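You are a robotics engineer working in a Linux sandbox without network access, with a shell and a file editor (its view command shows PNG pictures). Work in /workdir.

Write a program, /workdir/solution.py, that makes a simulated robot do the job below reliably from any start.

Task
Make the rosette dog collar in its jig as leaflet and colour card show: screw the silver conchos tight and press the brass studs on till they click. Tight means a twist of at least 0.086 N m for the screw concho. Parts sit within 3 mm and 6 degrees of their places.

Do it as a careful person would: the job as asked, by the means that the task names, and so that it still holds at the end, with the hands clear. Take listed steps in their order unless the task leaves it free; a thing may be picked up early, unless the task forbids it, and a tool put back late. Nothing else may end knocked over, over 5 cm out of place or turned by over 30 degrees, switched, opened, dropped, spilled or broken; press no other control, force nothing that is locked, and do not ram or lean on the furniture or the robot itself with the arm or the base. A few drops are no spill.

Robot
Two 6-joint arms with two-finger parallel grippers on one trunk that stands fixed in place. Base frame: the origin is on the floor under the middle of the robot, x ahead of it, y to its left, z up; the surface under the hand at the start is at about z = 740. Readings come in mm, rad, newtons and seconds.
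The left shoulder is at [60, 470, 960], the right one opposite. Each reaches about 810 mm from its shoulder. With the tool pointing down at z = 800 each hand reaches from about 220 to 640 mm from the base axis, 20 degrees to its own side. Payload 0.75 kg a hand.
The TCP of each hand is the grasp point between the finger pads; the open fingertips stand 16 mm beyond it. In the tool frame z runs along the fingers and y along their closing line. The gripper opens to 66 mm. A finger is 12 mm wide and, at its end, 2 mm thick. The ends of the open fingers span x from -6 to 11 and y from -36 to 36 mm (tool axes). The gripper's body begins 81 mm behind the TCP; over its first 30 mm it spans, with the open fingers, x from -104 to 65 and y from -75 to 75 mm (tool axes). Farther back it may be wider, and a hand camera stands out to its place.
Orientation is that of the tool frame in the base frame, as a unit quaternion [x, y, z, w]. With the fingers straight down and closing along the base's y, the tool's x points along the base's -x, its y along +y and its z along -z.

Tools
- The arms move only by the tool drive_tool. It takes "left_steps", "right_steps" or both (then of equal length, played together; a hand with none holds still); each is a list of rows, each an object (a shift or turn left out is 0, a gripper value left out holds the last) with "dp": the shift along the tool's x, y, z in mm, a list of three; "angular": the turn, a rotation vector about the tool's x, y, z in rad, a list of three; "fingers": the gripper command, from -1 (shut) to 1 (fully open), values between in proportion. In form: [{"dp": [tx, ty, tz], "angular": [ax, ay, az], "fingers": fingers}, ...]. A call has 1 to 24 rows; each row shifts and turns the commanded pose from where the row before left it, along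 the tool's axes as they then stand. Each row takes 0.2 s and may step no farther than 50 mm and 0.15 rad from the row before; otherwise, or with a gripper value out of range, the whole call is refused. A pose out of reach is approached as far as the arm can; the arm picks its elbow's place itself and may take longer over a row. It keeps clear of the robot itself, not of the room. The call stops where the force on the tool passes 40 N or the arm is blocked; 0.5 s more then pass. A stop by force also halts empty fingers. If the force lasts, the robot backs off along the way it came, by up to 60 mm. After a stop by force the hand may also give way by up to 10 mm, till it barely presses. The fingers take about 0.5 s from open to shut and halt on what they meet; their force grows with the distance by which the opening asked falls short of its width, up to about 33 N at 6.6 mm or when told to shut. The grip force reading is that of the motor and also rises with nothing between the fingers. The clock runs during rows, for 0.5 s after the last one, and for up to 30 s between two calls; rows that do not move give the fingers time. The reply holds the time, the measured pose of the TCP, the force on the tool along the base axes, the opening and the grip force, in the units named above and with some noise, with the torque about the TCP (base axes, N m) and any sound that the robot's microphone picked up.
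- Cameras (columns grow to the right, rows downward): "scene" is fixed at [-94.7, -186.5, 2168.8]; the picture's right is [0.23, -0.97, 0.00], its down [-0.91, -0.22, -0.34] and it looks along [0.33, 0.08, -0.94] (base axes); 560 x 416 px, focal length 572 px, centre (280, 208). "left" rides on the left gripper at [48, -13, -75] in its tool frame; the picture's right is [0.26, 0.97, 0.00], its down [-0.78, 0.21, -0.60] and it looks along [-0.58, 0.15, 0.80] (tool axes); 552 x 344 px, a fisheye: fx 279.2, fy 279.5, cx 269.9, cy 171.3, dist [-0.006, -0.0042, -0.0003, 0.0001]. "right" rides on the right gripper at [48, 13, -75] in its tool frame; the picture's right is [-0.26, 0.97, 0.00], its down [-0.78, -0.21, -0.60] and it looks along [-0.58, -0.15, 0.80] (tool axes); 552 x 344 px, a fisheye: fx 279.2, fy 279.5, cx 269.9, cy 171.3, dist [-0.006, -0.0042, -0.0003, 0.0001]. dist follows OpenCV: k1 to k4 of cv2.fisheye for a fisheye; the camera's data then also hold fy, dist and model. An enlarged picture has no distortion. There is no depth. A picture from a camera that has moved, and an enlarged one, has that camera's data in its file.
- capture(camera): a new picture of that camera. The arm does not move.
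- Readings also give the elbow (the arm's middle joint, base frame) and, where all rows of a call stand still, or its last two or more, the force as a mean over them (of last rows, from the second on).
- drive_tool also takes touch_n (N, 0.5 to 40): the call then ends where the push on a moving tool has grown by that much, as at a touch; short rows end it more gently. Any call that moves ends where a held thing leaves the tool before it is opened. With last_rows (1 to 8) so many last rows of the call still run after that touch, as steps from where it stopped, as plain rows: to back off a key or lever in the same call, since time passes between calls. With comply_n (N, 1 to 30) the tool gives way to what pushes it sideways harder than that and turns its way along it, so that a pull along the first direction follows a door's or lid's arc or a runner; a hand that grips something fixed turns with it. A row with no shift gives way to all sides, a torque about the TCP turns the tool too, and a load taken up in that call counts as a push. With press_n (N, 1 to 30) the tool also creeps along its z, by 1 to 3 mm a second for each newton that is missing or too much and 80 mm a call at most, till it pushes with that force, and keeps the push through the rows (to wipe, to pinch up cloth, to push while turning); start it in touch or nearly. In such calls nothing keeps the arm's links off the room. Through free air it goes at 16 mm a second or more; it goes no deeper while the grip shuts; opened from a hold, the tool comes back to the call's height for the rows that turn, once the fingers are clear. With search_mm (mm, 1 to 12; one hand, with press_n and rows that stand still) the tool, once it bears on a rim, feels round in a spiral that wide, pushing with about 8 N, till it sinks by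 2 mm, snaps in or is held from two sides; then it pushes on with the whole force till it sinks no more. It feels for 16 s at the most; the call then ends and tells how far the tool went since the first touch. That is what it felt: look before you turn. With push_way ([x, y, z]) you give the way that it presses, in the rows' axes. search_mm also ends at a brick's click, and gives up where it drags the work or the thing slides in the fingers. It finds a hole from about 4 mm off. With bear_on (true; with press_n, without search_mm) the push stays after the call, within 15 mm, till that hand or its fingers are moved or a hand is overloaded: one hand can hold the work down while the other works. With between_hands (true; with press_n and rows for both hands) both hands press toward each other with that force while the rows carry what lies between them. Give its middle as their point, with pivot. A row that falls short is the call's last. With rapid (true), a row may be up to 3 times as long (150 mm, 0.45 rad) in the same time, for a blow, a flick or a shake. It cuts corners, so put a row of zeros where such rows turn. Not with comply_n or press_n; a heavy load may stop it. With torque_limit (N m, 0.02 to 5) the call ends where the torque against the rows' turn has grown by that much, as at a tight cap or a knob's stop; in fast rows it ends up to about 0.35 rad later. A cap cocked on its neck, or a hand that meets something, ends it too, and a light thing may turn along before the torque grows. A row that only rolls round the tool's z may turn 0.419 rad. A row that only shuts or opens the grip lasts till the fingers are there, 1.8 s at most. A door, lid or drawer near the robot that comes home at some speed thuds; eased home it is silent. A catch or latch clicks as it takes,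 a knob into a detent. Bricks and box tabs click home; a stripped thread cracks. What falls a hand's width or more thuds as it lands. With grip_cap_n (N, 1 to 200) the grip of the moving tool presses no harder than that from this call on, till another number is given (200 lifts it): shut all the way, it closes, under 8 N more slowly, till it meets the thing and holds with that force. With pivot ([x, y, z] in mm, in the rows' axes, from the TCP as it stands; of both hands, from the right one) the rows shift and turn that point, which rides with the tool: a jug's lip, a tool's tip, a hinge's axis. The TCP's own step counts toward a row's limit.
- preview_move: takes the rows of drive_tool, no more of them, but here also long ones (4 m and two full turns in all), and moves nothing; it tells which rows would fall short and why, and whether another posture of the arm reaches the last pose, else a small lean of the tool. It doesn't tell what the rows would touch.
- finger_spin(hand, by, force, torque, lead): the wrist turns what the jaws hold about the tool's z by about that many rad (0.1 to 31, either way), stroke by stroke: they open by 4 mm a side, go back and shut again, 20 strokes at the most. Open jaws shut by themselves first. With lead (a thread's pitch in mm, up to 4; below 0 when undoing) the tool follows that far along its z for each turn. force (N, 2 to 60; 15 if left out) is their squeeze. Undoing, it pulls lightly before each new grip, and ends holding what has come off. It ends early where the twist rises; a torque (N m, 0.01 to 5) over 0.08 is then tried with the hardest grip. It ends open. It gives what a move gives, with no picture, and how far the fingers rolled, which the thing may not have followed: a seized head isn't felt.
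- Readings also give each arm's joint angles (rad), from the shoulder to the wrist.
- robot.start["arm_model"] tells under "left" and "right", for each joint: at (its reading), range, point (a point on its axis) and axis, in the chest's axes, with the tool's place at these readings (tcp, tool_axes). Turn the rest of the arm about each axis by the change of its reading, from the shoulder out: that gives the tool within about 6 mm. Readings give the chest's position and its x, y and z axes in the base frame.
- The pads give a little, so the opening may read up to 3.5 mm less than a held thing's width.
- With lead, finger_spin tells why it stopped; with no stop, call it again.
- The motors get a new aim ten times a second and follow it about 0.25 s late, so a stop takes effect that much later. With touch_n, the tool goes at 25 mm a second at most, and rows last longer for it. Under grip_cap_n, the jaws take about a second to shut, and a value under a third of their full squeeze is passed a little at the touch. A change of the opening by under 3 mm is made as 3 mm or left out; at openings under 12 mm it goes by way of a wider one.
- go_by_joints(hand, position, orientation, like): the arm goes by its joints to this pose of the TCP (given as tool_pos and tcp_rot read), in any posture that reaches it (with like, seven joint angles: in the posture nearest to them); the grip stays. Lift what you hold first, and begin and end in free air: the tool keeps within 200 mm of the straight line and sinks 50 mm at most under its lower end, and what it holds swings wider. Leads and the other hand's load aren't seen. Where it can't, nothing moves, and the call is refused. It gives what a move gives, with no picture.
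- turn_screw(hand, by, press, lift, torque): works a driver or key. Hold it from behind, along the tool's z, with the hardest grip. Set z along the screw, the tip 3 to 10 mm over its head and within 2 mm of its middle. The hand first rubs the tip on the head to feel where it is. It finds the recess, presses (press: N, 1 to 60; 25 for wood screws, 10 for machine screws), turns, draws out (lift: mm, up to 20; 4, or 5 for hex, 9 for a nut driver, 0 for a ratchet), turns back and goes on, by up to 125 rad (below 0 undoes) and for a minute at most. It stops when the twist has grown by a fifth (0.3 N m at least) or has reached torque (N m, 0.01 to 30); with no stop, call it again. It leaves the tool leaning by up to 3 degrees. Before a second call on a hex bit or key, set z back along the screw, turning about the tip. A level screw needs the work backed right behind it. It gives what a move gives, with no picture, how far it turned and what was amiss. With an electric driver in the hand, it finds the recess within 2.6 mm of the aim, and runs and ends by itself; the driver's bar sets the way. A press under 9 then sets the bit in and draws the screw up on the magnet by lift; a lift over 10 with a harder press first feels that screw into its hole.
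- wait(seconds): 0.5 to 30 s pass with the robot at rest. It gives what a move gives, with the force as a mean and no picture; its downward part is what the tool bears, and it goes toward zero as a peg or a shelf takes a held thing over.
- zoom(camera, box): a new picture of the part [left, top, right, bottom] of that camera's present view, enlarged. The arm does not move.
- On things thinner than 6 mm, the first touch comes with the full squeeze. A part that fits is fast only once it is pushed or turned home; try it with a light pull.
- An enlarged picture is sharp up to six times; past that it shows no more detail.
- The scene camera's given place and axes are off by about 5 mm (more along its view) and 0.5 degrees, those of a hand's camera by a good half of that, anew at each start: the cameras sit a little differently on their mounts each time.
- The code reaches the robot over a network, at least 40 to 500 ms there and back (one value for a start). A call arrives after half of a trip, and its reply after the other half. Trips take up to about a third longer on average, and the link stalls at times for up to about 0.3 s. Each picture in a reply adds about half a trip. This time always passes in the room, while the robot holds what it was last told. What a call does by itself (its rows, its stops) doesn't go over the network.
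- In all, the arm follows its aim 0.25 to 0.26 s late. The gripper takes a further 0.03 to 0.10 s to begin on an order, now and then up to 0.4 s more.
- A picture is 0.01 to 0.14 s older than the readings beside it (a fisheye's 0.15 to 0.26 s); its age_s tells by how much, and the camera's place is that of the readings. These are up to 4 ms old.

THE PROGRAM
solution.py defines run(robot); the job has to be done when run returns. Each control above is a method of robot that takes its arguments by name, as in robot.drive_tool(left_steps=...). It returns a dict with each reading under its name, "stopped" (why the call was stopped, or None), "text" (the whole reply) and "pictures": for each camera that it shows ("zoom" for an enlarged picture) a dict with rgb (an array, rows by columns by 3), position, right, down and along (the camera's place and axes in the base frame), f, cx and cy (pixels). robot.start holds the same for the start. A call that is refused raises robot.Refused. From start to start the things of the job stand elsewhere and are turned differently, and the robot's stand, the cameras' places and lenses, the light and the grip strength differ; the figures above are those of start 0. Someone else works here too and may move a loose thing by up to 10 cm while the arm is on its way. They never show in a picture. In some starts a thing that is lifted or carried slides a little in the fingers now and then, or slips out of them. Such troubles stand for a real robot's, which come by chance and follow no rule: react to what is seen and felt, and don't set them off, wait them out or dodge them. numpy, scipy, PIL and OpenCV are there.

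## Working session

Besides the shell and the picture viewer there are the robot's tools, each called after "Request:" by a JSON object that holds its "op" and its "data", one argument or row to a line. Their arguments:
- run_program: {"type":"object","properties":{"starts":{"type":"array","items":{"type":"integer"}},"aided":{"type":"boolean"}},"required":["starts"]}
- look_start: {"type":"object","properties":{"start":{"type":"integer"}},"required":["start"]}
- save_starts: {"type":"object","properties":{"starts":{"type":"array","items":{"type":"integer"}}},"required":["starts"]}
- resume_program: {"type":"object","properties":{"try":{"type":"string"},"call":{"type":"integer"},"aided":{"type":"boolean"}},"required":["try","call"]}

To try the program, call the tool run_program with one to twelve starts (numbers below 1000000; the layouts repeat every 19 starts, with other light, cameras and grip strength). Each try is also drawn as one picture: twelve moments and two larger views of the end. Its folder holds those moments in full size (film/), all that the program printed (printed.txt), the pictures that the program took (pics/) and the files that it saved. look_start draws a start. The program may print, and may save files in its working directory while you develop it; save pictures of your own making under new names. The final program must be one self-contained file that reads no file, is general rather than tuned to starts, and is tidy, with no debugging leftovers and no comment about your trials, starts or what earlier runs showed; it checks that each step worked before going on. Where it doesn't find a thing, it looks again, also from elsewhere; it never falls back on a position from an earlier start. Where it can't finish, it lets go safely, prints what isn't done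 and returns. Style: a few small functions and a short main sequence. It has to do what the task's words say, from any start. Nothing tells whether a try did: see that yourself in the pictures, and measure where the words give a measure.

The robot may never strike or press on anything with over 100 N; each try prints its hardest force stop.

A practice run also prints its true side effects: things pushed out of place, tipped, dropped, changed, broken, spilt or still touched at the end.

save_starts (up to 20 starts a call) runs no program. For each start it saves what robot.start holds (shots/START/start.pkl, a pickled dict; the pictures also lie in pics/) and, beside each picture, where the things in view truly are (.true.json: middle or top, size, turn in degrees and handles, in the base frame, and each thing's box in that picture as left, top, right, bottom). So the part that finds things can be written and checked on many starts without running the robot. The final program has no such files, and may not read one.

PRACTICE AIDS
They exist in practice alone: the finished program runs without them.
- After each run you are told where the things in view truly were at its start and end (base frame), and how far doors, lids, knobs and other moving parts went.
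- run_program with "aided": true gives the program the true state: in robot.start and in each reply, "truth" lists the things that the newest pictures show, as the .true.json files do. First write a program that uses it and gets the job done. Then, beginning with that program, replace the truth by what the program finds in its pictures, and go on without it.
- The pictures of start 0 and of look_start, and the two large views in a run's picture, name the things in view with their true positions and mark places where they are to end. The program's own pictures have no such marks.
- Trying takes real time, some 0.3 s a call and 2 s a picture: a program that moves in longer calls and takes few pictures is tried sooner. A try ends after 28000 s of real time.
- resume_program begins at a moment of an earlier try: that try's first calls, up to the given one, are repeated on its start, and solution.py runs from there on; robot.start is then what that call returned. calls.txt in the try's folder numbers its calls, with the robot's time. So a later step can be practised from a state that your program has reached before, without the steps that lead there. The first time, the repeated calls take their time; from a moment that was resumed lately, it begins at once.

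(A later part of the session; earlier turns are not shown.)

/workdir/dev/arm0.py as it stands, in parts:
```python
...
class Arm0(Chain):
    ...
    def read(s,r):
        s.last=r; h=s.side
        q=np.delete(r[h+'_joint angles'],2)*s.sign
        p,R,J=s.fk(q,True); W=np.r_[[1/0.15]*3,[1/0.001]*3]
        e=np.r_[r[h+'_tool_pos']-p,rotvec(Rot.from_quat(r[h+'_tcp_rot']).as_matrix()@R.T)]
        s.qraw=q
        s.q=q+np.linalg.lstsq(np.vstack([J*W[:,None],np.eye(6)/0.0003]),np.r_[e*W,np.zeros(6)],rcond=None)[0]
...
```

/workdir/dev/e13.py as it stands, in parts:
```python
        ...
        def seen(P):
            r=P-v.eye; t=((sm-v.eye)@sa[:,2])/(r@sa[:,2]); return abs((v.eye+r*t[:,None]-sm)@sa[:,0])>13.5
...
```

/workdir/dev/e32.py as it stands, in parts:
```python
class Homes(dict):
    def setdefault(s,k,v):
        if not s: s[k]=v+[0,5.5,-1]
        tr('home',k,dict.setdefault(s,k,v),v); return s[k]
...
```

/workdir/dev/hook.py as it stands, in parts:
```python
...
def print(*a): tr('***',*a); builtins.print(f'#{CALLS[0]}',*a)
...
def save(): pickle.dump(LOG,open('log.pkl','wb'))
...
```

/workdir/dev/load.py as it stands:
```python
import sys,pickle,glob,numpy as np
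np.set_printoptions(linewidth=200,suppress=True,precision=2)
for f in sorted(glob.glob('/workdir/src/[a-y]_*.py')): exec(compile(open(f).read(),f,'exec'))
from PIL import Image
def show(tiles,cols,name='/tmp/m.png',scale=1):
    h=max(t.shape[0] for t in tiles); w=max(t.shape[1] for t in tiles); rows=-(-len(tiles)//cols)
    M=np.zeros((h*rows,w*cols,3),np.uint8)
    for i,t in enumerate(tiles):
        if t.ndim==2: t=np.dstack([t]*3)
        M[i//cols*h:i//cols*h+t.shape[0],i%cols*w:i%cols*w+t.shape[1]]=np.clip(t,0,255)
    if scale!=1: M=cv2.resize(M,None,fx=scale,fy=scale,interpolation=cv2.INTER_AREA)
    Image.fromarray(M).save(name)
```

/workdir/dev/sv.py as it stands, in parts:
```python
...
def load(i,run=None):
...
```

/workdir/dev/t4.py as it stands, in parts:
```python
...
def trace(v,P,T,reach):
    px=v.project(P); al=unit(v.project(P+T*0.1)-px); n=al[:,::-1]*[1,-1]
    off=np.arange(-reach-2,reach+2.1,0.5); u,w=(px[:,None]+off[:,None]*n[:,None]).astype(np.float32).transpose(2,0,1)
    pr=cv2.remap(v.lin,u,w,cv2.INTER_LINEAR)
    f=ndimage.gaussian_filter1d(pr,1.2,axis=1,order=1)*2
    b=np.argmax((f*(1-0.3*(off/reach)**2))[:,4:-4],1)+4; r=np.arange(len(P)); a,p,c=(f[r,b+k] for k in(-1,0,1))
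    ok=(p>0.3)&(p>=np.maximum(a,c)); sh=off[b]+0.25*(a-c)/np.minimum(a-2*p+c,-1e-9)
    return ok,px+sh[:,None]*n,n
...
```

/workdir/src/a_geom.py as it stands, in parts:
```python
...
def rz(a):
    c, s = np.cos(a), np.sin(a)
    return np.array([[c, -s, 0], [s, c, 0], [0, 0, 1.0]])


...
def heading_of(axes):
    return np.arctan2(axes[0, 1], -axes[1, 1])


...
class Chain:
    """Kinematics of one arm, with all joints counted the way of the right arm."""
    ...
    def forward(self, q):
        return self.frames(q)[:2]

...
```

```bash
cd /workdir; cat src/b_view.py; cat dev/ov.py
```

```text
# ---------------------------------------------------------------- pictures
class View:
    """One picture, with its camera placed where the arm's calibration says it is."""

    def __init__(self, picture, arm):
        self.picture, self.arm, self.q, self.width = picture, arm, arm.q.copy(), arm.width
        self.rgb = picture['rgb']
        self.fisheye = picture.get('model') == 'fisheye'
        place, axes = arm.chain.forward(self.q)
        self.mount = axes.T @ (picture['position'] - place)
        self.gaze = axes.T @ np.column_stack([picture[k] for k in ('right', 'down', 'along')])
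        self.locate()

    def locate(self, errors=None):
        errors = self.arm.errors if errors is None else errors
        self.tip, self.tool = self.arm.true_pose(self.q, errors)
        skew = self.tool @ turn(errors[6:9])
        self.eye = self.tip + skew @ (self.mount + self.arm.camera_shift - TIP)
        self.axes = skew @ self.gaze
        return self

    def project(self, points):
        c = self.picture
        x, y, z = np.moveaxis((points - self.eye) @ self.axes, -1, 0)
        if self.fisheye:
            off = np.hypot(x, y) + 1e-9
            angle = np.arctan2(off, z)
            gain = angle * np.polyval([*c['dist'][::-1], 1], angle ** 2) / off
        else:
            gain = 1 / np.maximum(z, 1e-3)
        return np.stack([c['cx'] + c['f'] * gain * x, c['cy'] + c.get('fy', c['f']) * gain * y], -1)

    def hidden(self):
        """Mask of the pixels behind the fingers or outside the lens' circle."""
        c = self.picture
        rows, columns = np.ogrid[:self.rgb.shape[0], :self.rgb.shape[1]]
        mask = np.uint8(np.hypot(columns - c['cx'], rows - c['cy']) > 1.1 * c['f'])
        for side in (-1, 1):
            outline = self.project(self.tip + (finger_points(self.width, side) - TIP) @ self.tool.T)
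            for i in range(0, len(outline) - 6, 6):
                cv2.fillConvexPoly(mask, cv2.convexHull(outline[i:i + 12].clip(-5e3, 5e3).astype(np.int32)), 1)
        return mask

    def sees(self, points, slant=1.2):
        """Which points lie in the open, and not too far to the side for their depth."""
        free = 1 - cv2.dilate(self.hidden(), np.ones((7, 7)))
        rays = points - self.eye
        return (self.sample(free, points) > 0) & (norm(rays[..., :2]) < -slant * rays[..., 2])

    def logs(self, blur=0.7):
        """Logarithms of red, green and blue: their differences do not depend on shade."""
        return np.log(cv2.GaussianBlur(self.rgb.astype(np.float32), (0, 0), blur) + 4)

    def sample(self, image, points, outside=0):
        """The values of a picture-sized array at points of the room."""
        uv = self.project(points).astype(np.float32)
        values = cv2.remap(image, uv[..., 0], uv[..., 1], cv2.INTER_LINEAR, borderValue=(outside,) * 3)
        return values.reshape(points.shape[:-1] + image.shape[2:])


def edge_field(logs, blur, power, faint=0.1):
    """Strength and doubled direction of the colour edges at each pixel."""
    colours = cv2.GaussianBlur(logs, (0, 0), blur) @ np.float32([[.2, 1, 0], [.2, -1, -1], [.2, 0, 1]])
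    du, dv = (cv2.Sobel(colours, -1, *order, scale=2.5 * blur / 8) for order in ((1, 0), (0, 1)))
    uu, vv, uv = (product @ np.ones(3, np.float32) for product in (du * du, dv * dv, du * dv))
    return np.dstack([uu - vv, 2 * uv]) / ((uu + vv + faint ** 2) ** power)[..., None]


def match(view, outline, along, start, spans, seen=None, nodes=11):
    """Search, coarse to fine, for the numbers that lay an outline on a picture's edges.

    outline turns the numbers into points of the room, and along is the outline's direction there.
    Gives the numbers and the share of the outline that the picture bears out."""
    x, spans = np.array(start, float), np.array(spans, float)
    lattice = np.stack(np.meshgrid(*[np.linspace(-1, 1, nodes)] * len(x)), -1).reshape(-1, len(x))
    seen = 1 - cv2.dilate(view.hidden(), np.ones((9, 9))) if seen is None else seen
    finest = 0.8 if view.fisheye else 1.6

    def support(pixels, power):
        u, v = np.moveaxis(pixels, -1, 0).astype(np.float32)
        field = cv2.remap(edge_field(view.logs(0.5), blur, power) * seen[..., None], u, v, cv2.INTER_LINEAR)
        return (field * facing).sum(2).mean(1)

    while True:
        pixels = view.project(outline(x))
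        du, dv = unit(view.project(outline(x) + 0.1 * along) - pixels).T
        facing = np.c_[dv * dv - du * du, -2 * du * dv]
        flows = np.array([view.project(outline(x + d)) - pixels for d in np.diag(spans)])
        step = np.median(norm(flows), 1).max() * 2 / (nodes - 1)
        blur = max(0.5 * step, finest)
        x += spans * lattice[support(pixels + np.tensordot(lattice, flows, 1), 0.75).argmax()]
        spans *= 3.6 / (nodes - 1)
        if step < 0.2 * finest:
            return x, support(view.project(outline(x))[None], 1)[0]


def circle(radius, count):
    """Points of a level circle about the origin, and its direction at them."""
    angles = np.linspace(0, 2 * np.pi, count, endpoint=False)
    spokes = np.c_[np.cos(angles), np.sin(angles), 0 * angles]
    return radius * spokes, np.cross(UP, spokes)


def rings(*sizes):
    """The outline of a turned part from its level rings, each (radius, height)."""
    points, along = circle(1, 72)
    return np.vstack([radius * points + height * UP for radius, height in sizes]), np.tile(along, (len(sizes), 1))


def petals(radius):
    """The outline of a rosette with a petal along x, and its hole."""
    points, along = (part[np.r_[-5:6]] for part in circle(0.26 * radius, 36))
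    arcs = [((points + [0.74 * radius, 0, 3.3]) @ rz(i * PETAL).T, along @ rz(i * PETAL).T) for i in range(12)]
    return tuple(map(np.vstack, zip(*arcs, rings((2.95, 4)))))


def flutes():
    """The outline of a concho's knurled rim."""
    corners = circle(1, 32)[0] * np.tile([9.5, 8.8], 16)[:, None] + 8 * UP
    along = np.roll(corners, -1, 0) - corners
    return np.vstack([corners + share * along for share in (0.15, 0.4, 0.6, 0.85)]), np.tile(unit(along), (4, 1))


def find_round(view, outline, guess, reach, depth, yaw=0.0):
    """How clearly a round thing shows near a guess, and its place."""
    points, along = (part @ rz(yaw).T for part in outline)
    ways = np.array([[1, 0, 0], [0, 1, 0], unit(view.eye - guess)])
    x, clarity = match(view, lambda x: guess + x @ ways + points, along, (0, 0, 0), (reach, reach, depth))
    return clarity, guess + x @ ways


def find_petals(view, outline, guess):
    """Clarity, place and exact yaw of a rosette that lies close to a guess."""
    points, along = outline
    x, clarity = match(view, lambda x: guess + x[:3] + points @ rz(x[3]).T, along, (0, 0, 0, 0),
                       (1.5, 1.5, 2.5, PETAL / 2), nodes=7)
    return clarity, guess + x[:3], wrapped(x[3], PETAL)


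def flute_pattern(yaw):
    """What edge_field gives along a concho's rim, in a level picture of ten pixels to the millimetre."""
    points, along = (part[:, :2] @ rz(yaw)[:2, :2].T for part in flutes())
    pattern = np.zeros((201, 201, 2), np.float32)
    pattern[tuple(np.rint(10 * points + 100).astype(int).T)] = np.c_[along ** 2 @ [1, -1], -2 * along.prod(1)]
    return pattern / len(points)


def find_concho(view, guess, reach, depth):
    """Clarity, place and yaw of a concho in an enlarged picture, by a full search: its rim may be faint."""
    logs, seen = view.logs(0.5), 1 - cv2.dilate(view.hidden(), np.ones((9, 9)))
    yaws, fits = FLUTE * np.arange(12) / 12, []
    for foot in guess + np.outer(np.linspace(-depth, depth, 7), unit(view.eye - guess)):
        points = grid(foot[:2], [reach + 10] * 2, 0.1, foot[2] + 8)
        field = edge_field(view.sample(logs, points), 1.8, 1, 0.01) * view.sample(seen, points)[..., None]
        scores = np.array([cv2.matchTemplate(field, flute_pattern(yaw), cv2.TM_CCORR) for yaw in yaws])
        scores -= 0.7 * np.roll(scores, 6, 0)
        k, i, j = np.unravel_index(scores.argmax(), scores.shape)
        fits.append((scores.max(), points[i + 100, j + 100] - 8 * UP, yaws[k]))
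    return max(fits, key=lambda fit: fit[0])


def camera_shift(view):
    """How far the camera sits from its nominal place, by the outline of the fingertips."""
    corners = np.array([[-2.2, 0, 15.8], [6.4, 0, 15.7], [6.6, 1.8, 17.5], [-8.8, 1.5, -6],
                        [8.3, 0.5, -6], [11.8, 11.8, -6]]) + [0, view.width / 2, 0]
    points, along = [], []
    for tip in (corners, corners * [1, -1, 1]):
        tip = view.tip + (tip - TIP) @ view.tool.T
        hull = cv2.convexHull(view.project(tip).astype(np.float32), returnPoints=False)[:, 0]
        for i, j in zip(hull, np.roll(hull, -1)):
            if min(i, j) < 3:
                edge = np.linspace(tip[i], tip[j], int(norm(tip[i] - tip[j])) + 2)[1:-1]
                points += list(edge)
                along += [unit(tip[j] - tip[i])] * len(edge)
    shift, _ = match(view, lambda x: points - view.tool @ x, np.array(along), (0, 0, 0), (8, 8, 7),
                     np.ones(view.rgb.shape[:2], np.float32), 21)
    return view.arm.camera_shift + shift


def grid(middle, half, step, z):
    """Points of a level rectangle; rows run along x and columns along y."""
    xs, ys = (m + np.arange(-h, h + step / 2, step) for m, h in zip(middle, half))
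    return np.stack(np.meshgrid(xs, ys, [z], indexing='ij'), -1)[:, :, 0]


WARM, DARK = (1, 0, -1), (0, -1, 0)     # mixes of log red, green and blue


def jig_outline(jig, eye):
    """Edge points of jig and collar: place, outward direction and what fades outward."""
    edges = []
    for side in (-1, 1):
        facing = side * (eye[0] - jig[0]) > JIG_HALF
        for y in np.arange(JIG_ENDS[0] + 8, JIG_ENDS[1] - 4, 7):
            edges.append((side * JIG_HALF, y, TABLE if facing else RAIL, side, 0, *WARM))
        inner = (16.5, RAIL) if side * (eye[0] - jig[0]) > -150 else (14.7, COLLAR)
        for y in np.arange(-220, 180, 7):
            edges.append((side * inner[0], y, inner[1], side, 0, *DARK))
        end = JIG_ENDS[side > 0]
        for x in np.arange(-26, 27, 3):
            edges.append((x, end, TABLE if side * (eye[1] - jig[1] - end) > 0 else RAIL, 0, side, *WARM))
    edges = np.array(edges)
    return edges[:, :3] + [*jig, 0], np.c_[edges[:, 3:5], np.zeros(len(edges))], edges[:, 5:]


def trace_edges(view, points, outward, mixes, reach):
    """Look across each expected edge; gives which were found, their pixels and normals."""
    pixels = view.project(points)
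    along = view.project(points + np.cross(outward, UP)) - pixels
    normals = unit(along[:, ::-1] * [-1, 1])
    normals *= np.sign(((view.project(points + outward) - pixels) * normals).sum(1))[:, None]
    offsets = np.arange(-reach - 2, reach + 2.1, 0.5)
    u, v = (pixels[:, None] + offsets[:, None] * normals[:, None]).astype(np.float32).transpose(2, 0, 1)
    profile = (cv2.remap(view.logs(), u, v, cv2.INTER_LINEAR) * mixes[:, None]).sum(2)
    covered = cv2.remap(cv2.dilate(view.hidden(), np.ones((21, 21))), u, v, cv2.INTER_NEAREST, borderValue=1)
    fall = -ndimage.gaussian_filter1d(profile, 1.2, axis=1, order=1) * 2
    best = np.argmax((fall * (1 - 0.3 * (offsets / reach) ** 2))[:, 4:-4], 1) + 4
    rows = np.arange(len(points))
    before, peak, after = (fall[rows, best + k] for k in (-1, 0, 1))
    found = (peak > 0.06) & (peak >= np.maximum(before, after)) & (covered[rows, best] == 0)
    shift = offsets[best] + 0.25 * (before - after) / np.minimum(before - 2 * peak + after, -1e-9)
    return found, pixels + shift[:, None] * normals, normals


def spot_jig(view, guess, spread):
    """Where the jig seems to lie in a view, as (middle, yaw): a dark band between two warm rails."""
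    logs, seen = view.logs(1.0), 1 - view.hidden().astype(np.float32)
    best = (12,)
    for yaw in np.radians(np.arange(-10, 10.1, 1.25)):
        points = grid((0, 0), (spread + 46, spread + 270), 2, 0) @ rz(yaw).T + [*guess, RAIL]
        flat = ndimage.uniform_filter1d(view.sample(logs, points), 4, axis=0)
        green, warm = flat[..., 1], flat @ np.float32(WARM)
        contrasts = [np.minimum(np.roll(green, 11 * s, 0) - green,
                                np.roll(warm, 11 * s, 0) - np.roll(warm, 21 * s, 0)) for s in (-1, 1)]
        whole = ndimage.minimum_filter1d(view.sample(seen, points), 43, axis=0, mode='constant') > 0.9
        votes = (np.clip(np.minimum(*contrasts) / 0.3, 0, 1) - 0.35) * whole
        totals = ndimage.uniform_filter1d(votes, 245, axis=1, mode='constant')[:, 130:-140] * 245
        totals -= 2 * np.abs(np.linspace(-1, 1, totals.shape[1]))
        i, j = np.unravel_index(totals.argmax(), totals.shape)
        if totals[i, j] > best[0]:
            best = (totals[i, j], points[i, j + 135, :2], yaw)
    return best[1:]


def fit_errors(arms, jig, sightings, scale):
    """Joint offsets, sag and camera mounts of both arms and the jig's place, from its edges."""
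    def residuals(x):
        parts = []
        for view, points, pixels, normals in sightings:
            view.locate(x[2:].reshape(2, -1)[arms.index(view.arm)])
            parts.append(((view.project(points + [*x[:2], 0]) - pixels) * normals).sum(1))
        return np.concatenate(parts)

    spread = np.r_[50, 50, ERROR_SPREAD, ERROR_SPREAD]
    x = robust_fit(residuals, np.r_[jig, arms[0].errors, arms[1].errors], spread / 200,
                   (np.r_[jig, np.zeros(26)], spread / 4), scale, 3)
    arms[0].errors, arms[1].errors = x[2:].reshape(2, -1)
    return x[:2]


def sight_jig(view, jig, reaches, seems):
    """The jig's edges in a view: their places on the jig, their pixels and their normals."""
    points, outward, mixes = jig_outline(jig, view.eye)
    points -= [*jig, 0]
    middle, yaw = seems
    parts = []
    for part, reach in zip((outward[:, 1] == 0, outward[:, 1] != 0), reaches):
        expected = points[part] @ rz(yaw).T + [*middle, 0]
        found, pixels, normals = trace_edges(view, expected, outward[part], mixes[part], reach)
        parts.append((points[part][found], pixels[found], normals[found]))
    return (view, *map(np.concatenate, zip(*parts)))


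def calibrate(arms, views, jig):
    """Fit both arms' errors and the jig's place to the survey's views, ever more narrowly."""
    for arm in arms:
        arm.camera_shift = np.median([camera_shift(view) for view in views if view.arm is arm], 0)
    for spread, reaches, scale in ((50, (8, 50), 12), (24, (6, 50), 6), (0, (6, 30), 3),
                                   (0, (4, 10), 1.2), (0, (3, 3), 0.6)):
        seems = [spot_jig(view.locate(), jig, spread) if spread else (jig, 0) for view in views]
        sightings = [sight_jig(view.locate(), jig, reaches, seen) for view, seen in zip(views, seems) if seen]
        jig = fit_errors(arms, jig, sightings, scale)
    for arm in arms:
        arm.table_tint = table_tint([view.locate() for view in views if view.arm is arm], jig)
    return jig
# python3 dev/ov.py run calls|tag=..|post [size] : pictures with the fitted outlines drawn
exec(open('/workdir/dev/load.py').read())
class Fake:
    def __init__(s,start): s.start=start
def views(run):
    L=pickle.load(open(f'/workdir/runs/{run}/log.pkl','rb')); i=int(run.split('start')[1]); st=pickle.load(open(f'/workdir/shots/{i%19}/start.pkl','rb'))
    out=[]
    for l in L:
        if l[0]=='pic':
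            a=Arm(Fake(st),l[1]); d=l[2]; d['picture']['rgb']=d['picture']['rgb'] if d['picture']['rgb'].ndim==3 else cv2.imdecode(d['picture']['rgb'],1); a.q=d['q']; a.width=d['width']; a.errors=d['errors']; a.camera_shift=d['shift']; a.table_tint=d.get('tint'); v=View(d['picture'],a); v.tag=d['tag']; v.call=d['call']; v.fits=[]; v.truth=d['truth']; out.append(v)
        if l[0]=='round': out[-1].fits.append(l[2:])
    return out
def draw(v,size=400):
    im=v.rgb.copy()
    for g,o,yaw,(c,p) in v.fits:
        for u in v.project(p+o[0][::2]@rz(yaw or 0).T): cv2.circle(im,tuple(int(round(k)) for k in u),1 if not v.fisheye else 0,(0,255,0),-1)
    im=cv2.resize(im,None,fx=size/552,fy=size/552,interpolation=cv2.INTER_AREA)
    cv2.putText(im,f'{v.call} {v.tag} '+' '.join('%.2f'%f[3][0] for f in v.fits),(4,14),0,.5,(255,255,255),1); return im
if __name__=='__main__':
    tiles=[]; size=int(sys.argv[3]) if len(sys.argv)>3 else 400
    for run in sys.argv[1].split(','):
        for v in views(run):
            w=sys.argv[2]
            if (w=='post' and any(len(f[1][0])==144 and f[1][0][0,0]<1 for f in v.fits)) or (w.startswith('tag=') and v.tag in w[4:].split(',')) or str(v.call) in w.split(','): tiles.append(draw(v,size))
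    print(len(tiles)); n=1640//size; show(tiles[:n*n],n)
```

```bash
cd /workdir; python3 dev/ov.py 062_start132 469,472,475,479,483,487 400; cp /tmp/m.png /tmp/m132.png; awk -F'[# ]' '$2>=466 && $2<=490' runs/062_start132/trace.txt | cut -c1-140; python3 dev/ov.py 062_start136 1029,1037,1043,1051,1061,1065 400; awk -F'[# ]' '$2>=1026 && $2<=1066' runs/062_start136/trace.txt | cut -c1-140
```

```text
4
#466 sight concho zoom [485.53 103.51 774.07] d [ 0.67 -0.58  0.49] yaw 15.0 c 0.95
#466 sight concho zoom [485.54 103.51 774.  ] d [ 0.01 -0.   -0.06] yaw 15.0 c 0.94
#466 petals 204 [ 1.7  -0.31  1.92] yaw 0.1 c 0.49
#466 petals 204 [ 0.6  -0.02  2.65] yaw 0.2 c 0.64
#469 sight concho zoom [484.28 104.27 773.34] d [-1.25  0.75 -0.67] yaw 5.6 c 0.91
#469 sight concho zoom [484.28 104.27 773.34] d [-0.  0.  0.] yaw 5.6 c 0.91
#469 petals 204 [ 1.87 -0.29  1.08] yaw 0.0 c 0.48
#469 petals 204 [0.71 0.   1.98] yaw 0.1 c 0.64
#472 sight concho zoom [485.98 103.84 773.51] d [ 1.69 -0.43  0.17] yaw 18.8 c 0.93
#472 sight concho zoom [485.98 103.84 773.51] d [ 0.  0. -0.] yaw 18.8 c 0.93
#472 petals 204 [ 1.84 -0.38  1.39] yaw 0.0 c 0.49
#472 petals 204 [ 0.72 -0.06  2.23] yaw -0.1 c 0.64
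#475 sight concho zoom [490.34 106.53 774.71] d [4.36 2.69 1.2 ] yaw 20.6 c 0.30
#475 sight concho zoom [490.42 106.58 773.25] d [ 0.08  0.05 -1.46] yaw 20.6 c 0.30
#475 post [485.71 105.17 773.4 ] d [-0.26  1.33  0.  ] c 0.31
#475 *** concho on post 3: the concho part does not show on post 3
#480 sight teal zoom [487.08 110.65 756.4 ] d [ 8.9  7.4 -3.6] yaw 15.0 c 0.28
#480 level 2 left h 0 l 35 [ 8.9  7.4 -3.6]
#480 sight concho zoom [492.76 104.14 769.35] d [ 5.69 -6.51  2.05] yaw 7.5 c 0.30
#480 sight concho zoom [492.54 104.12 770.88] d [-0.22 -0.02  1.53] yaw 7.5 c 0.27
#480 post [485.44 104.4  773.4 ] d [-1.63 -6.25  0.  ] c 0.27
#480 *** concho on post 3: the concho part does not show on post 3
#483 sight teal zoom [487.04 110.6  755.18] d [ 8.86  7.36 -4.82] yaw 15.0 c 0.27
#483 level 2 left h 0 l 35 [ 8.86  7.36 -4.82]
#483 sight concho zoom [493.56 112.02 768.91] d [6.52 1.41 2.83] yaw 7.5 c 0.31
#483 sight concho zoom [493.55 112.01 768.91] d [-0.01 -0.01  0.  ] yaw 7.5 c 0.30
#483 post [483.33 103.86 773.4 ] d [-3.71 -6.75  0.  ] c 0.30
#483 *** concho on post 3: the concho part does not show on post 3
#488 sight teal zoom [486.98 110.63 754.83] d [ 8.8   7.38 -5.17] yaw 15.0 c 0.27
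#488 level 2 left h 0 l 35 [ 8.8   7.38 -5.17]
#488 sight concho zoom [487.72 107.31 766.22] d [ 0.75 -3.32  0.48] yaw 3.7 c 0.29
#488 sight concho zoom [489.16 106.97 766.18] d [ 1.44 -0.35 -0.04] yaw 9.4 c 0.28
#488 post [483.64 103.29 773.4 ] d [-3.34 -7.34  0.  ] c 0.31
#488 *** concho on post 3: the concho part does not show on post 3
4
#1027 settle right 1 calls [-0.58  0.52 -0.63] 0.1 deg q2 0.99
#1030 sight concho zoom [534.25 -30.33 767.59] d [1.81 3.29 1.09] yaw 0.0 c 0.80
#1030 sight concho zoom [534.26 -30.33 767.59] d [ 0.01 -0.    0.  ] yaw 0.0 c 0.81
#1030 petals 204 [0.94 0.47 1.24] yaw -0.7 c 0.44
#1030 petals 204 [ 0.36 -0.63  2.42] yaw 4.9 c 0.62
#1030 STRAIGHTEN white 4.9
#1033 settle right 2 calls [ 0.55  0.55 -0.72] 0.2 deg q2 0.98
#1034 lower by 3.3 in 1 [-0.43  0.43  0.04]
#1037 petals 204 [1.38 0.47 1.52] yaw -1.0 c 0.51
#1037 petals 204 [ 0.9  -0.58  2.73] yaw 4.8 c 0.63
#1037 STRAIGHTEN white 4.8
#1039 settle right 1 calls [0.8  0.22 0.21] 0.1 deg q2 0.97
#1040 lower by 4.2 in 1 [-0.29  0.06  0.45]
#1043 petals 204 [0.92 1.72 1.59] yaw -1.3 c 0.58
#1043 petals 204 [0.8  0.6  3.09] yaw 4.5 c 0.63
#1043 STRAIGHTEN white 4.5
#1046 settle right 2 calls [-0.1  -0.29 -0.54] 0.1 deg q2 0.98
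#1048 lower by 3.5 in 2 [0.2  0.14 0.65]
#1051 petals 204 [ 0.03 -0.66 -2.79] yaw 8.3 c 0.16
#1051 petals 204 [2.04 2.27 2.73] yaw 3.4 c 0.63
#1051 STRAIGHTEN white 3.4
#1054 settle right 2 calls [0.63 0.65 0.45] 0.3 deg q2 0.96
#1055 lower by 4.5 in 1 [-0.17 -0.26  0.77]
#1056 !! stopped in row 4 (right hand): the held thing left the tool; the commanded pose is now the measured one []
#1056 *** concho on post 5: stopped in row 4 (right hand): the held thing left the tool; the commanded pose is now the measured one
#1061 sight red zoom [532.44 -19.07 761.19] d [ 1.03 10.76  1.19] yaw 15.0 c 0.21
#1061 *** concho on post 5: the leather does not show at post 5
```

View /tmp/m132.png

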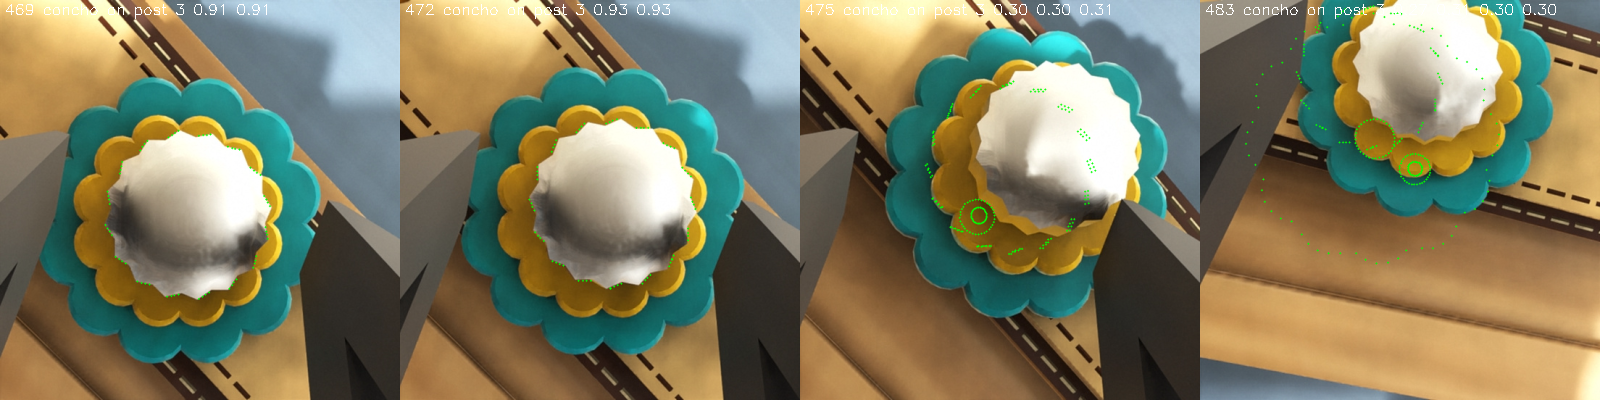

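View /tmp/m.png

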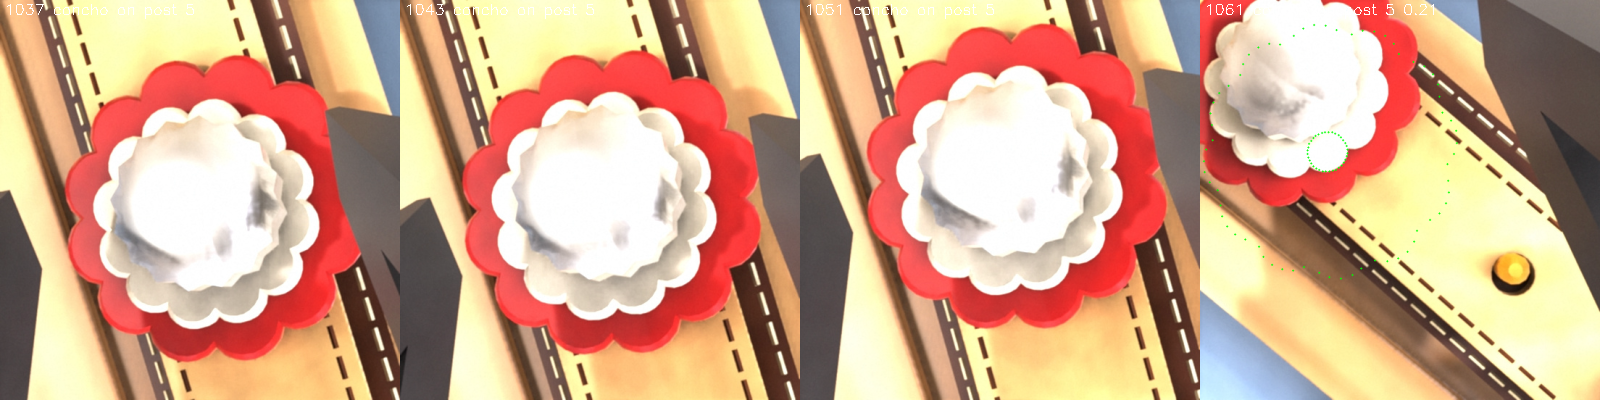

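```bash
cd /workdir; cat > dev/t78.py <<'EOF'
# strokes: fingers against concho at the start of each stroke; cache
import pickle,glob,sys,numpy as np
exec(open('/workdir/dev/load.py').read())
np.set_printoptions(linewidth=200,suppress=True,precision=1)
rows=[]
for run in sorted(glob.glob('/workdir/runs/06[012]_start*')):
    try: L=pickle.load(open(run+'/log.pkl','rb'))
    except Exception as e: continue
    i=int(run.split('start')[1]); st=pickle.load(open(f'/workdir/shots/{i%19}/start.pkl','rb'))
    ch={s:Chain(st,s) for s in('left','right')}
    last=None; seen=None; prev=None
    for l in L:
        if l[0]=='play' and l[2]['tag'].startswith('concho'):
            d=l[2]; ax=ch[l[1]].forward(d['q']+d['errors'][:6])[1]; d['h']=heading_of(ax); d['lean']=np.arccos(-ax[2,2])
            if seen is not None and prev is not None and d['width']<21 and prev['width']>28 and prev['width']<32 and abs(d['h']-prev['h'])>0.15:
                R=rz(prev['h']); off=R.T@(seen-prev['tip']); mv=d['tip']-prev['tip']
                rows.append((i,int(d['tag'][-1]),d['call'],*off,*(R.T@mv),d['width'],d['q'][2],np.degrees(prev['h']-d['h']),seen[2]))
            prev=d
        if l[0]=='round' and len(l[3][0])==128: seen=l[5][1]
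rows=np.array(rows); np.save('/tmp/strokes.npy',rows); print(rows.shape)
EOF
python3 dev/t78.py; python3 - <<'EOF'
import numpy as np
np.set_printoptions(linewidth=200,suppress=True,precision=1)
r=np.load('/tmp/strokes.npy')
for k,n in zip(range(3,9),'ahead side foot-tip mvx mvy mvz'.split()): print(n,np.percentile(r[:,k],[0,0.1,1,10,50,90,99,99.9,100]))
ov=8+r[:,5]-0.7*abs(r[:,3])
print('overlap',np.percentile(ov,[0,0.1,1,10,50,90]))
print(r[r[:,9]<16.5])
o=np.argsort(ov)[:14]; print(np.c_[r[o],ov[o]])
EOF
```

```text
(7006, 13)
ahead [-7.2 -5.4 -3.  -1.3 -0.2  0.7  1.6  2.8  4. ]
side [-2.9 -2.2 -1.6 -0.9 -0.   0.9  2.1  3.4  4.3]
foot-tip [-5.6 -4.8 -4.3 -3.6 -3.  -2.3 -1.5 -0.7 -0.2]
mvx [-5.4 -3.9 -3.2 -1.2  0.   1.3  2.5  3.4  4.1]
mvy [-2.6 -2.  -1.5 -0.6  0.6  1.8  2.9  3.5  4.4]
mvz [-2.  -1.5 -1.1 -0.6  0.2  0.9  1.9  2.7  7.2]
overlap [0.2 1.2 2.5 3.7 4.6 5.4]
[[126.    3.  657.   -3.    2.4  -4.    0.1   0.6   6.9   0.    1.3  32.7 766.6]
 [132.    3.  473.    4.   -1.6  -3.8   1.3   0.2   0.8   0.    1.6  32.7 773.5]
 [157.    5.  824.   -7.2   4.1  -2.    0.2  -0.5   7.2   0.    1.1  32.5 773.6]]
[[ 126.     5.  1012.    -5.2    1.9   -4.1    2.1   -1.2    1.8   17.6    0.9   32.6  764.7    0.2]
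 [ 126.     5.   852.    -4.5    1.9   -4.3    2.1   -1.4    1.2   17.9    0.9   33.   766.5    0.5]
 [ 157.     5.   752.    -5.     2.4   -3.9   -2.7    0.7   -0.4   17.9    1.1   32.9  772.3    0.6]
 [ 126.     5.  1015.    -5.2    2.5   -3.4    2.3   -0.7    1.6   17.9    0.9   32.8  764.8    0.9]
 [ 157.     5.   824.    -7.2    4.1   -2.     0.2   -0.5    7.2    0.     1.1   32.5  773.6    1. ]
 [ 126.     5.   959.    -3.8    2.3   -4.1    3.1    0.2    1.1   17.9    0.9   32.9  764.8    1.2]
 [ 126.     5.   895.    -4.4    2.4   -3.7    2.2   -0.1    1.8   17.9    0.9   32.5  765.9    1.2]
 [ 126.     5.   950.    -4.4    1.6   -3.7    1.4   -0.4    1.7   17.9    0.9   32.6  765.7    1.2]
 [ 157.     5.   755.    -5.     4.3   -3.3   -1.9    1.7   -0.6   17.9    1.1   32.6  772.2    1.3]
 [ 126.     5.  1057.    -3.7    2.3   -4.1    2.8    0.4    0.8   17.9    0.9   32.8  764.3    1.4]
 [ 126.     5.   916.    -4.2    2.1   -3.7    2.4   -0.3    1.3   17.9    0.9   32.5  766.4    1.4]
 [ 132.     3.   473.     4.    -1.6   -3.8    1.3    0.2    0.8    0.     1.6   32.7  773.5    1.4]
 [ 126.     5.  1066.    -3.6    1.6   -4.     2.5   -0.2    0.6   17.8    0.9   32.7  764.2    1.5]
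 [ 126.     5.  1060.    -4.1    1.1   -3.6    2.1   -0.8    1.7   17.8    0.9   32.6  764.5    1.5]]
```

```bash
cd /workdir; python3 - <<'EOF'
import numpy as np
np.set_printoptions(linewidth=200,suppress=True,precision=1)
r=np.load('/tmp/strokes.npy')
out=[]
for i in np.unique(r[:,0]):
  for p in (3,5,7):
    s=r[(r[:,0]==i)&(r[:,1]==p)]
    if len(s)>8: out.append((i,p,len(s),*s[:3,3:5].mean(0),*s[:,3:6].mean(0),*s[:,3:6].std(0),*s[:,6:9].mean(0),s[0,10],s[0,11]))
out=np.array(out); print(len(out))
o=np.argsort(-np.hypot(out[:,5],out[:,6]))[:14]
print('run post n | first3 a s | mean a s z | std a s z | mv | q2 sweep'); print(out[o])
print('pct',np.percentile(np.hypot(out[:,5],out[:,6]),[10,50,90]))
for i,p in((126,5),(157,5),(132,3)):
    s=r[(r[:,0]==i)&(r[:,1]==p)]; print(i); print(s[:,3]); print(s[:,4])
EOF
```

```text
104
run post n | first3 a s | mean a s z | std a s z | mv | q2 sweep
[[126.    5.   58.   -0.6  -0.4  -3.1   1.5  -3.2   1.2   1.2   0.7   2.6  -0.3   1.3   0.9  33.1]
 [126.    3.   70.   -1.7   1.2  -2.6   1.5  -3.    0.8   0.8   0.6  -2.9   2.4  -0.5   1.3  32.9]
 [132.    3.   26.    0.8  -0.4   2.2  -1.2  -2.8   0.9   1.    0.5   1.2   0.3   0.5   1.5  33.1]
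 [157.    5.   62.   -1.6   1.3  -2.    1.3  -2.8   1.9   1.2   0.8  -0.8   1.4  -0.3   1.1  33.1]
 [119.    5.   59.   -1.7   0.5  -1.6   0.7  -2.7   0.6   0.5   0.5  -0.6   0.3   0.1   0.8  33.2]
 [143.    5.   67.   -1.5  -0.1  -1.7   0.1  -2.9   0.6   0.4   0.5   1.2   0.5   1.8   0.7  32.9]
 [157.    3.   64.   -0.7   0.4  -1.    1.2  -3.    0.6   0.6   0.5   0.1   1.4   0.2   1.1  32.9]
 [145.    5.   65.   -0.8  -0.5  -1.6   0.   -3.2   0.5   0.5   0.6   2.5  -0.1   0.5   0.9  33. ]
 [142.    5.   66.   -0.5  -0.2  -1.4   0.1  -3.1   0.5   0.5   0.4  -0.    0.6   0.2   1.1  32.9]
 [135.    5.   69.    0.9  -0.4   1.1  -0.8  -2.9   0.4   0.5   0.5  -0.6   0.7   0.8   0.8  33. ]
 [142.    3.   67.   -1.1   0.6  -1.2   0.5  -3.1   0.5   0.4   0.4   0.6   1.    0.1   1.3  33.1]
 [122.    5.   69.   -1.3  -0.1  -1.3  -0.   -2.9   0.4   0.4   0.5  -0.1   0.1   0.7   0.7  33.4]
 [124.    5.   62.   -0.2  -0.8   0.2  -1.2  -3.1   0.5   0.5   0.5   0.6   0.4   2.1   0.8  32.8]
 [113.    7.   69.   -0.5  -0.3  -0.8  -0.9  -2.8   0.3   0.3   0.5   1.2  -0.2   0.9   1.1  32.7]]
pct [0.2 0.5 1.3]
126
[ 0.6 -0.9 -1.6 -1.   0.2 -1.6 -1.4 -1.6 -1.7 -2.5 -1.9 -1.2 -2.3 -1.6 -2.8 -2.2 -2.7 -3.7 -4.5 -3.6 -3.6 -3.6 -2.8 -3.7 -4.4 -4.8 -4.2 -2.7 -4.  -3.3 -2.9 -3.3 -4.4 -3.8 -3.2 -3.8 -3.3 -4.  -3.7
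 -3.2 -5.2 -5.2 -4.2 -3.2 -2.9 -3.7 -4.1 -3.7 -3.6 -4.4 -4.4 -3.3 -3.2 -2.1 -2.6 -4.  -3.4 -3.3]
[ 0.3 -1.7  0.3 -1.8  0.1 -0.6 -0.8 -0.1  1.1  0.4  1.7  0.   0.6  0.3  1.  -0.1  0.2  0.9  1.9  2.3  2.2  2.7  3.4  3.   2.4  2.7  2.1  2.5  2.7  2.4  2.5  1.4  1.6  1.8  1.8  2.3  1.5  2.6  2.8
  2.3  1.9  2.5  2.4  2.2  1.8  2.3  1.1  2.2  1.6  2.8  2.6  2.9  1.7  1.6  2.   1.9  2.2  0.6]
157
[-0.2 -2.4 -2.3 -2.1 -2.9 -3.4 -3.1 -5.  -5.  -5.6 -5.4 -6.  -5.4 -7.  -6.  -6.7 -7.2  0.4 -1.3 -0.4 -0.5 -1.2 -1.9 -1.9 -1.4 -1.9 -1.1 -1.5 -1.5 -1.6 -1.8 -1.  -1.1 -1.1 -1.4 -0.9 -1.1 -1.8 -0.3
 -1.8 -0.3 -1.6 -1.7 -1.7 -1.7 -1.1  0.1 -1.2 -1.4 -1.6 -0.9 -0.9 -1.  -2.  -2.2 -1.9 -1.4 -1.  -0.1 -0.4  0.6  0.4]
[-0.4  1.7  2.5  1.8  2.7  1.9  2.2  2.4  4.3  1.6  3.6  1.6  3.5  3.9  4.3  4.2  4.1 -0.7  1.2  1.4  1.2  1.8  0.8  1.   1.3  0.   1.4  0.6 -0.2 -0.4  0.8  0.9  1.7  0.9  0.3  1.5  1.8  0.7  0.5
  0.2  1.6  0.5  0.1  1.1  0.5 -0.6 -0.3  1.   1.3  0.3  1.2  1.1  1.5  1.2  0.7  0.3  0.5  1.1  1.6 -0.5  0.   0.5]
132
[0.3 0.6 1.3 0.3 1.4 1.7 2.9 2.8 2.8 2.6 2.2 2.1 1.7 1.9 2.9 2.3 3.  1.9 3.2 2.4 2.2 2.3 3.2 3.1 2.3 4. ]
[-0.8 -0.3 -0.1 -1.   0.8  0.3 -0.9 -2.8 -2.  -2.5 -0.9 -1.5 -1.5  0.1 -2.9 -0.4 -2.  -0.2 -2.1 -2.4 -1.7 -0.5 -0.5 -2.2 -0.2 -1.6]
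```

```bash
cd /workdir; python3 - <<'EOF'
import glob,re,numpy as np,pickle
np.set_printoptions(linewidth=200,suppress=True,precision=2)
S={}
for f in sorted(glob.glob('runs/06[012]_start*/trace.txt')):
    if '062_start132' in f or '062_start136' in f: continue
    L=open(f).read().split('\n'); tag=''
    for a,b in zip(L,L[1:]):
        if '=====' in a: tag=a.split()[2]
        if ' level ' in b and 'sight' in a: S.setdefault((a.split()[2],tag),[]).append(float(a.split()[-1]))
for k in sorted(S): print(k,len(S[k]),np.percentile(S[k],[0,2,10,50]))
# straighten
rows=[]
for run in sorted(glob.glob('runs/06[012]_start*')):
    T=open(run+'/trace.txt').read().split('\n'); P={l[2]['call']:l[2] for l in pickle.load(open(run+'/log.pkl','rb')) if l[0]=='play'}
    for n,a in enumerate(T):
        if 'STRAIGHTEN' in a:
            c=int(a.split()[0][1:]); name=a.split()[2]; yaw=float(a.split()[3])
            k=next(k for k in range(c+2,c+30) if k in P and P[k]['squeeze']>5)
            nxt=[x for x in T[n+1:n+8] if 'petals' in x]; j=0 if name in('teal','red','purple') else 1
            after=float(nxt[j].split('yaw')[1].split()[0]) if len(nxt)>j else np.nan
            rows.append((int(run.split('start')[1]),c,j,yaw,after,P[k]['width'],P[k]['tip'][2]-P[k-1]['tip'][2]))
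r=np.array(rows); np.save('/tmp/str.npy',r)
for j in(0,1):
    s=r[r[:,2]==j]; print(j,len(s),'width',np.percentile(s[:,5],[0,5,10,25,50,75,100]),'rise',np.percentile(s[:,6],[0,10,50,90,100]),'|after|',np.nanpercentile(abs(s[:,4]),[10,50,75,90,100]))
print(r[(r[:,5]<23)|((r[:,2]==0)&(r[:,5]<32))])
EOF
```

```text
('purple', 'check') 54 [0.36 0.36 0.41 0.51]
('purple', 'concho') 99 [0.37 0.42 0.47 0.6 ]
('purple', 'large') 35 [0.84 0.84 0.85 0.87]
('purple', 'small') 37 [0.75 0.76 0.79 0.89]
('red', 'concho') 109 [0.35 0.37 0.47 0.57]
('red', 'large') 34 [0.83 0.83 0.85 0.89]
('red', 'small') 34 [0.73 0.76 0.82 0.89]
('stud', 'stud') 213 [0.48 0.53 0.9  0.94]
('teal', 'check') 54 [0.45 0.47 0.5  0.6 ]
('teal', 'concho') 106 [0.46 0.48 0.53 0.62]
('teal', 'large') 34 [0.89 0.9  0.9  0.93]
('teal', 'small') 37 [0.76 0.8  0.83 0.94]
0 119 width [35.5 36.2 36.2 36.3 36.4 36.6 37. ] rise [-1.18 -0.33  0.18  1.04  2.18] |after| [0.1  0.4  1.1  2.84 8.3 ]
1 168 width [ 0.  21.  25.3 25.4 25.5 25.6 26.1] rise [-1.66 -0.52  0.17  0.98  5.06] |after| [ 0.1   1.    2.88  4.9  11.8 ]
[[ 135.    674.      1.     -9.6    -9.     18.      2.75]
 [ 135.    688.      1.    -11.2   -11.8    18.      2.99]
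 [ 136.    737.      1.     -6.2    -2.6    21.      2.93]
 [ 136.    931.      1.      4.7     1.     21.      2.08]
 [ 136.    982.      1.      5.6    -8.     17.8     4.13]
 [ 136.    992.      1.      5.5     4.7    17.9     5.06]
 [ 136.   1009.      1.      5.3     5.8    21.4     1.98]
 [ 136.   1018.      1.      5.8     4.9    17.9     4.19]
 [ 136.   1037.      1.      4.8     4.5    17.9     2.77]
 [ 136.   1043.      1.      4.5     3.4    17.9     2.52]
 [ 136.   1051.      1.      3.4      nan    0.     -1.66]]
```

```bash
cd /workdir; python3 - <<'EOF'
import numpy as np
np.set_printoptions(linewidth=200,suppress=True,precision=1)
r=np.load('/tmp/strokes.npy'); s=np.load('/tmp/str.npy')
out=[]
for i in np.unique(r[:,0]):
  for p in (3,5,7):
    k=r[(r[:,0]==i)&(r[:,1]==p)]
    if len(k)<8: continue
    m=s[(s[:,0]==i)&(s[:,1]>=k[0,2]-5)&(s[:,1]<=k[-1,2]+40)]
    if len(m): out.append((i,p,len(m),m[:,6].mean(),m[:,6].max(),k[:,8].mean(),k[0,10],np.nanmean(abs(m[:,4]))))
out=np.array(out); print(out[np.argsort(-out[:,3])[:12]]); print(np.corrcoef(out[:,3],out[:,5])[0,1]); print(out[np.argsort(-out[:,2])[:6]])
print(s[(s[:,0]==135)]); print(s[(s[:,0]==136)])
EOF
```

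```text
[[136.    5.    9.    1.6   5.1   0.1   1.3   4.1]
 [135.    5.    5.    1.5   3.    0.8   0.8   8.1]
 [124.    3.    1.    1.3   1.3   0.3   0.8   0.3]
 [141.    3.    1.    1.1   1.1   0.6   1.    0.1]
 [131.    5.    3.    0.9   1.2  -0.6   1.3   1.4]
 [133.    7.    2.    0.9   1.   -0.5   1.1   0.2]
 [127.    3.    4.    0.8   2.2  -0.3   1.6   1.5]
 [127.    7.    3.    0.7   0.8  -0.1   1.    2.7]
 [126.    7.    3.    0.7   1.3   0.6   0.7   1.1]
 [124.    5.   11.    0.7   1.9   2.1   0.8   1.3]
 [161.    7.    4.    0.6   1.3   0.    1.2   1.1]
 [117.    7.    3.    0.6   1.9   0.5   1.5   4.7]]
0.16657227062916746
[[119.    5.   16.    0.4   2.    0.1   0.8   1.3]
 [126.    5.   12.   -0.1   1.1   1.3   0.9   1.3]
 [124.    5.   11.    0.7   1.9   2.1   0.8   1.3]
 [157.    5.   11.   -0.3   0.2  -0.3   1.1   1.2]
 [136.    5.    9.    1.6   5.1   0.1   1.3   4.1]
 [128.    5.    8.    0.    0.4  -0.1   1.2   1.7]]
[[135.  674.    1.   -9.6  -9.   18.    2.7]
 [135.  681.    1.   -9.  -11.2  25.5   0.5]
 [135.  688.    1.  -11.2 -11.8  18.    3. ]
 [135.  695.    1.  -11.8   7.6  25.5   0.9]
 [135.  706.    1.    7.6   1.   25.5   0.2]]
[[ 136.   615.     1.     3.6    0.5   25.6   -0.1]
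 [ 136.   731.     0.     3.7    0.4   36.6   -1.2]
 [ 136.   737.     1.    -6.2   -2.6   21.     2.9]
 [ 136.   782.     1.    -3.3   -3.3   25.6    0.1]
 [ 136.   931.     1.     4.7    1.    21.     2.1]
 [ 136.   972.     1.     7.1    5.6   25.4    0.4]
 [ 136.   982.     1.     5.6   -8.    17.8    4.1]
 [ 136.   992.     1.     5.5    4.7   17.9    5.1]
 [ 136.  1001.     1.     4.7    5.3   25.4   -1.1]
 [ 136.  1009.     1.     5.3    5.8   21.4    2. ]
 [ 136.  1018.     1.     5.8    4.9   17.9    4.2]
 [ 136.  1030.     1.     4.9    4.8   25.4    0. ]
 [ 136.  1037.     1.     4.8    4.5   17.9    2.8]
 [ 136.  1043.     1.     4.5    3.4   17.9    2.5]
 [ 136.  1051.     1.     3.4    nan    0.    -1.7]]
```

```bash
cd /workdir; cat > dev/t79.py <<'EOF'
import glob,re,numpy as np,pickle
np.set_printoptions(linewidth=200,suppress=True,precision=1)
num=lambda s:[float(x) for x in re.findall(r'-?\d+\.?\d*',s)]
rows=[];per=[]
for run in sorted(glob.glob('runs/06[012]_start*')):
    T=open(run+'/trace.txt').read().split('\n'); P={l[2]['call']:l[2] for l in pickle.load(open(run+'/log.pkl','rb')) if l[0]=='play'}
    cut=[n for n,a in enumerate(T) if '=====' in a]
    for n0,n1 in zip(cut,cut[1:]):
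        if 'concho on' not in T[n0]: continue
        S=T[n0:n1]; lev=[num(a.split('[')[1])[2] for a in S if ' level ' in a]
        pet=[num(a.split('[')[1])[2] for a in S if 'petals' in a]; con=[num(a.split('[')[1])[2] for a in S if 'sight concho zoom' in a]
        if len(pet)<40: continue
        foot=np.median(con[-6:]); top=773.4+lev[-1]
        per.append((int(run.split('start')[1]),int(S[0].split()[5]),np.median(pet[0::2]),np.median(pet[1::2]),foot-(top-4.6)))
        for n,a in enumerate(S):
            if 'STRAIGHTEN' in a:
                c=int(a.split()[0][1:]); j=a.split()[2] not in('teal','red','purple')
                k=next(k for k in range(c+2,c+30) if k in P and P[k]['squeeze']>5); lo=next(x for x in S[n:] if 'lower' in x)
                rows.append((per[-1][0],c,j,P[k]['width'],P[k-1]['tip'][2]-(foot-(4 if j else 8.8)),P[k-1]['tip'][2]-(top-(8.6 if j else 13.4)),num(lo)[2],num(lo.split('[')[1])[2]))
per=np.array(per); r=np.array(rows)
for k,n in((2,'large dz'),(3,'small dz'),(4,'concho foot - expected')): print(n,np.percentile(per[:,k],[0,10,50,90,100]))
for j in(0,1):
    s=r[r[:,2]==j]; print(j,'tip over foot by concho',np.percentile(s[:,4],[0,10,50,90,100]),'by top',np.percentile(s[:,5],[0,10,50,90,100]),'calls',np.bincount(s[:,6].astype(int)),'gap',np.percentile(s[:,7],[50,90,99,100]))
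print(r[(r[:,0]==135)|(r[:,0]==136)]); print(r[r[:,7]>0.85])
EOF
python3 dev/t79.py
```

```text
large dz [-0.8 -0.2  0.4  1.3  2.6]
small dz [-0.8 -0.   0.5  1.3  2.2]
concho foot - expected [-1.2  0.   0.6  1.4  5.5]
0 tip over foot by concho [-2.5 -0.7  0.9  1.8  4.3] by top [-2.   0.   1.3  2.7  6.3] calls [ 0 36 51 22  9  1] gap [-0.2  0.6  0.8  0.8]
1 tip over foot by concho [-1.   0.2  1.5  3.1  5.1] by top [0.3 0.6 2.1 3.9 6.7] calls [ 1 52 77 23 14  1] gap [-0.1  0.7  0.9  1.2]
[[ 135.   674.     1.    18.     2.     2.2    2.    -0.5]
 [ 135.   681.     1.    25.5    1.8    1.9    2.    -0.9]
 [ 135.   688.     1.    18.     3.     3.1    2.     0.2]
 [ 135.   695.     1.    25.5    0.9    1.     2.    -1.3]
 [ 135.   706.     1.    25.5    2.     2.2    2.    -0.1]
 [ 136.   615.     1.    25.6    0.1    0.8    1.    -0.8]
 [ 136.   731.     0.    36.6    1.1    1.     1.    -0.2]
 [ 136.   737.     1.    21.     3.7    3.6    1.     0.5]
 [ 136.   782.     1.    25.6    2.5    2.4    3.     0.1]
 [ 136.   931.     1.    21.     3.     2.9    2.     0.2]
 [ 136.   972.     1.    25.4    2.5    2.4    4.    -0.1]
 [ 136.   982.     1.    17.8    3.7    3.6    1.     0.3]
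 [ 136.   992.     1.    17.9    2.8    2.7    3.     0.1]
 [ 136.  1001.     1.    25.4    4.8    4.7    1.     0.8]
 [ 136.  1009.     1.    21.4    3.     2.9    3.     0.1]
 [ 136.  1018.     1.    17.9    3.1    3.     1.     0.5]
 [ 136.  1030.     1.    25.4    3.9    3.8    1.     0. ]
 [ 136.  1037.     1.    17.9    4.6    4.5    1.     0.5]
 [ 136.  1043.     1.    17.9    5.1    5.     2.     0.7]
 [ 136.  1051.     1.     0.     4.9    4.8    1.     0.8]]
[[ 154.  1029.     1.    25.6    1.6    2.4    4.     1.1]
 [ 154.  1163.     1.    25.6    1.7    2.5    5.     1.2]]
```

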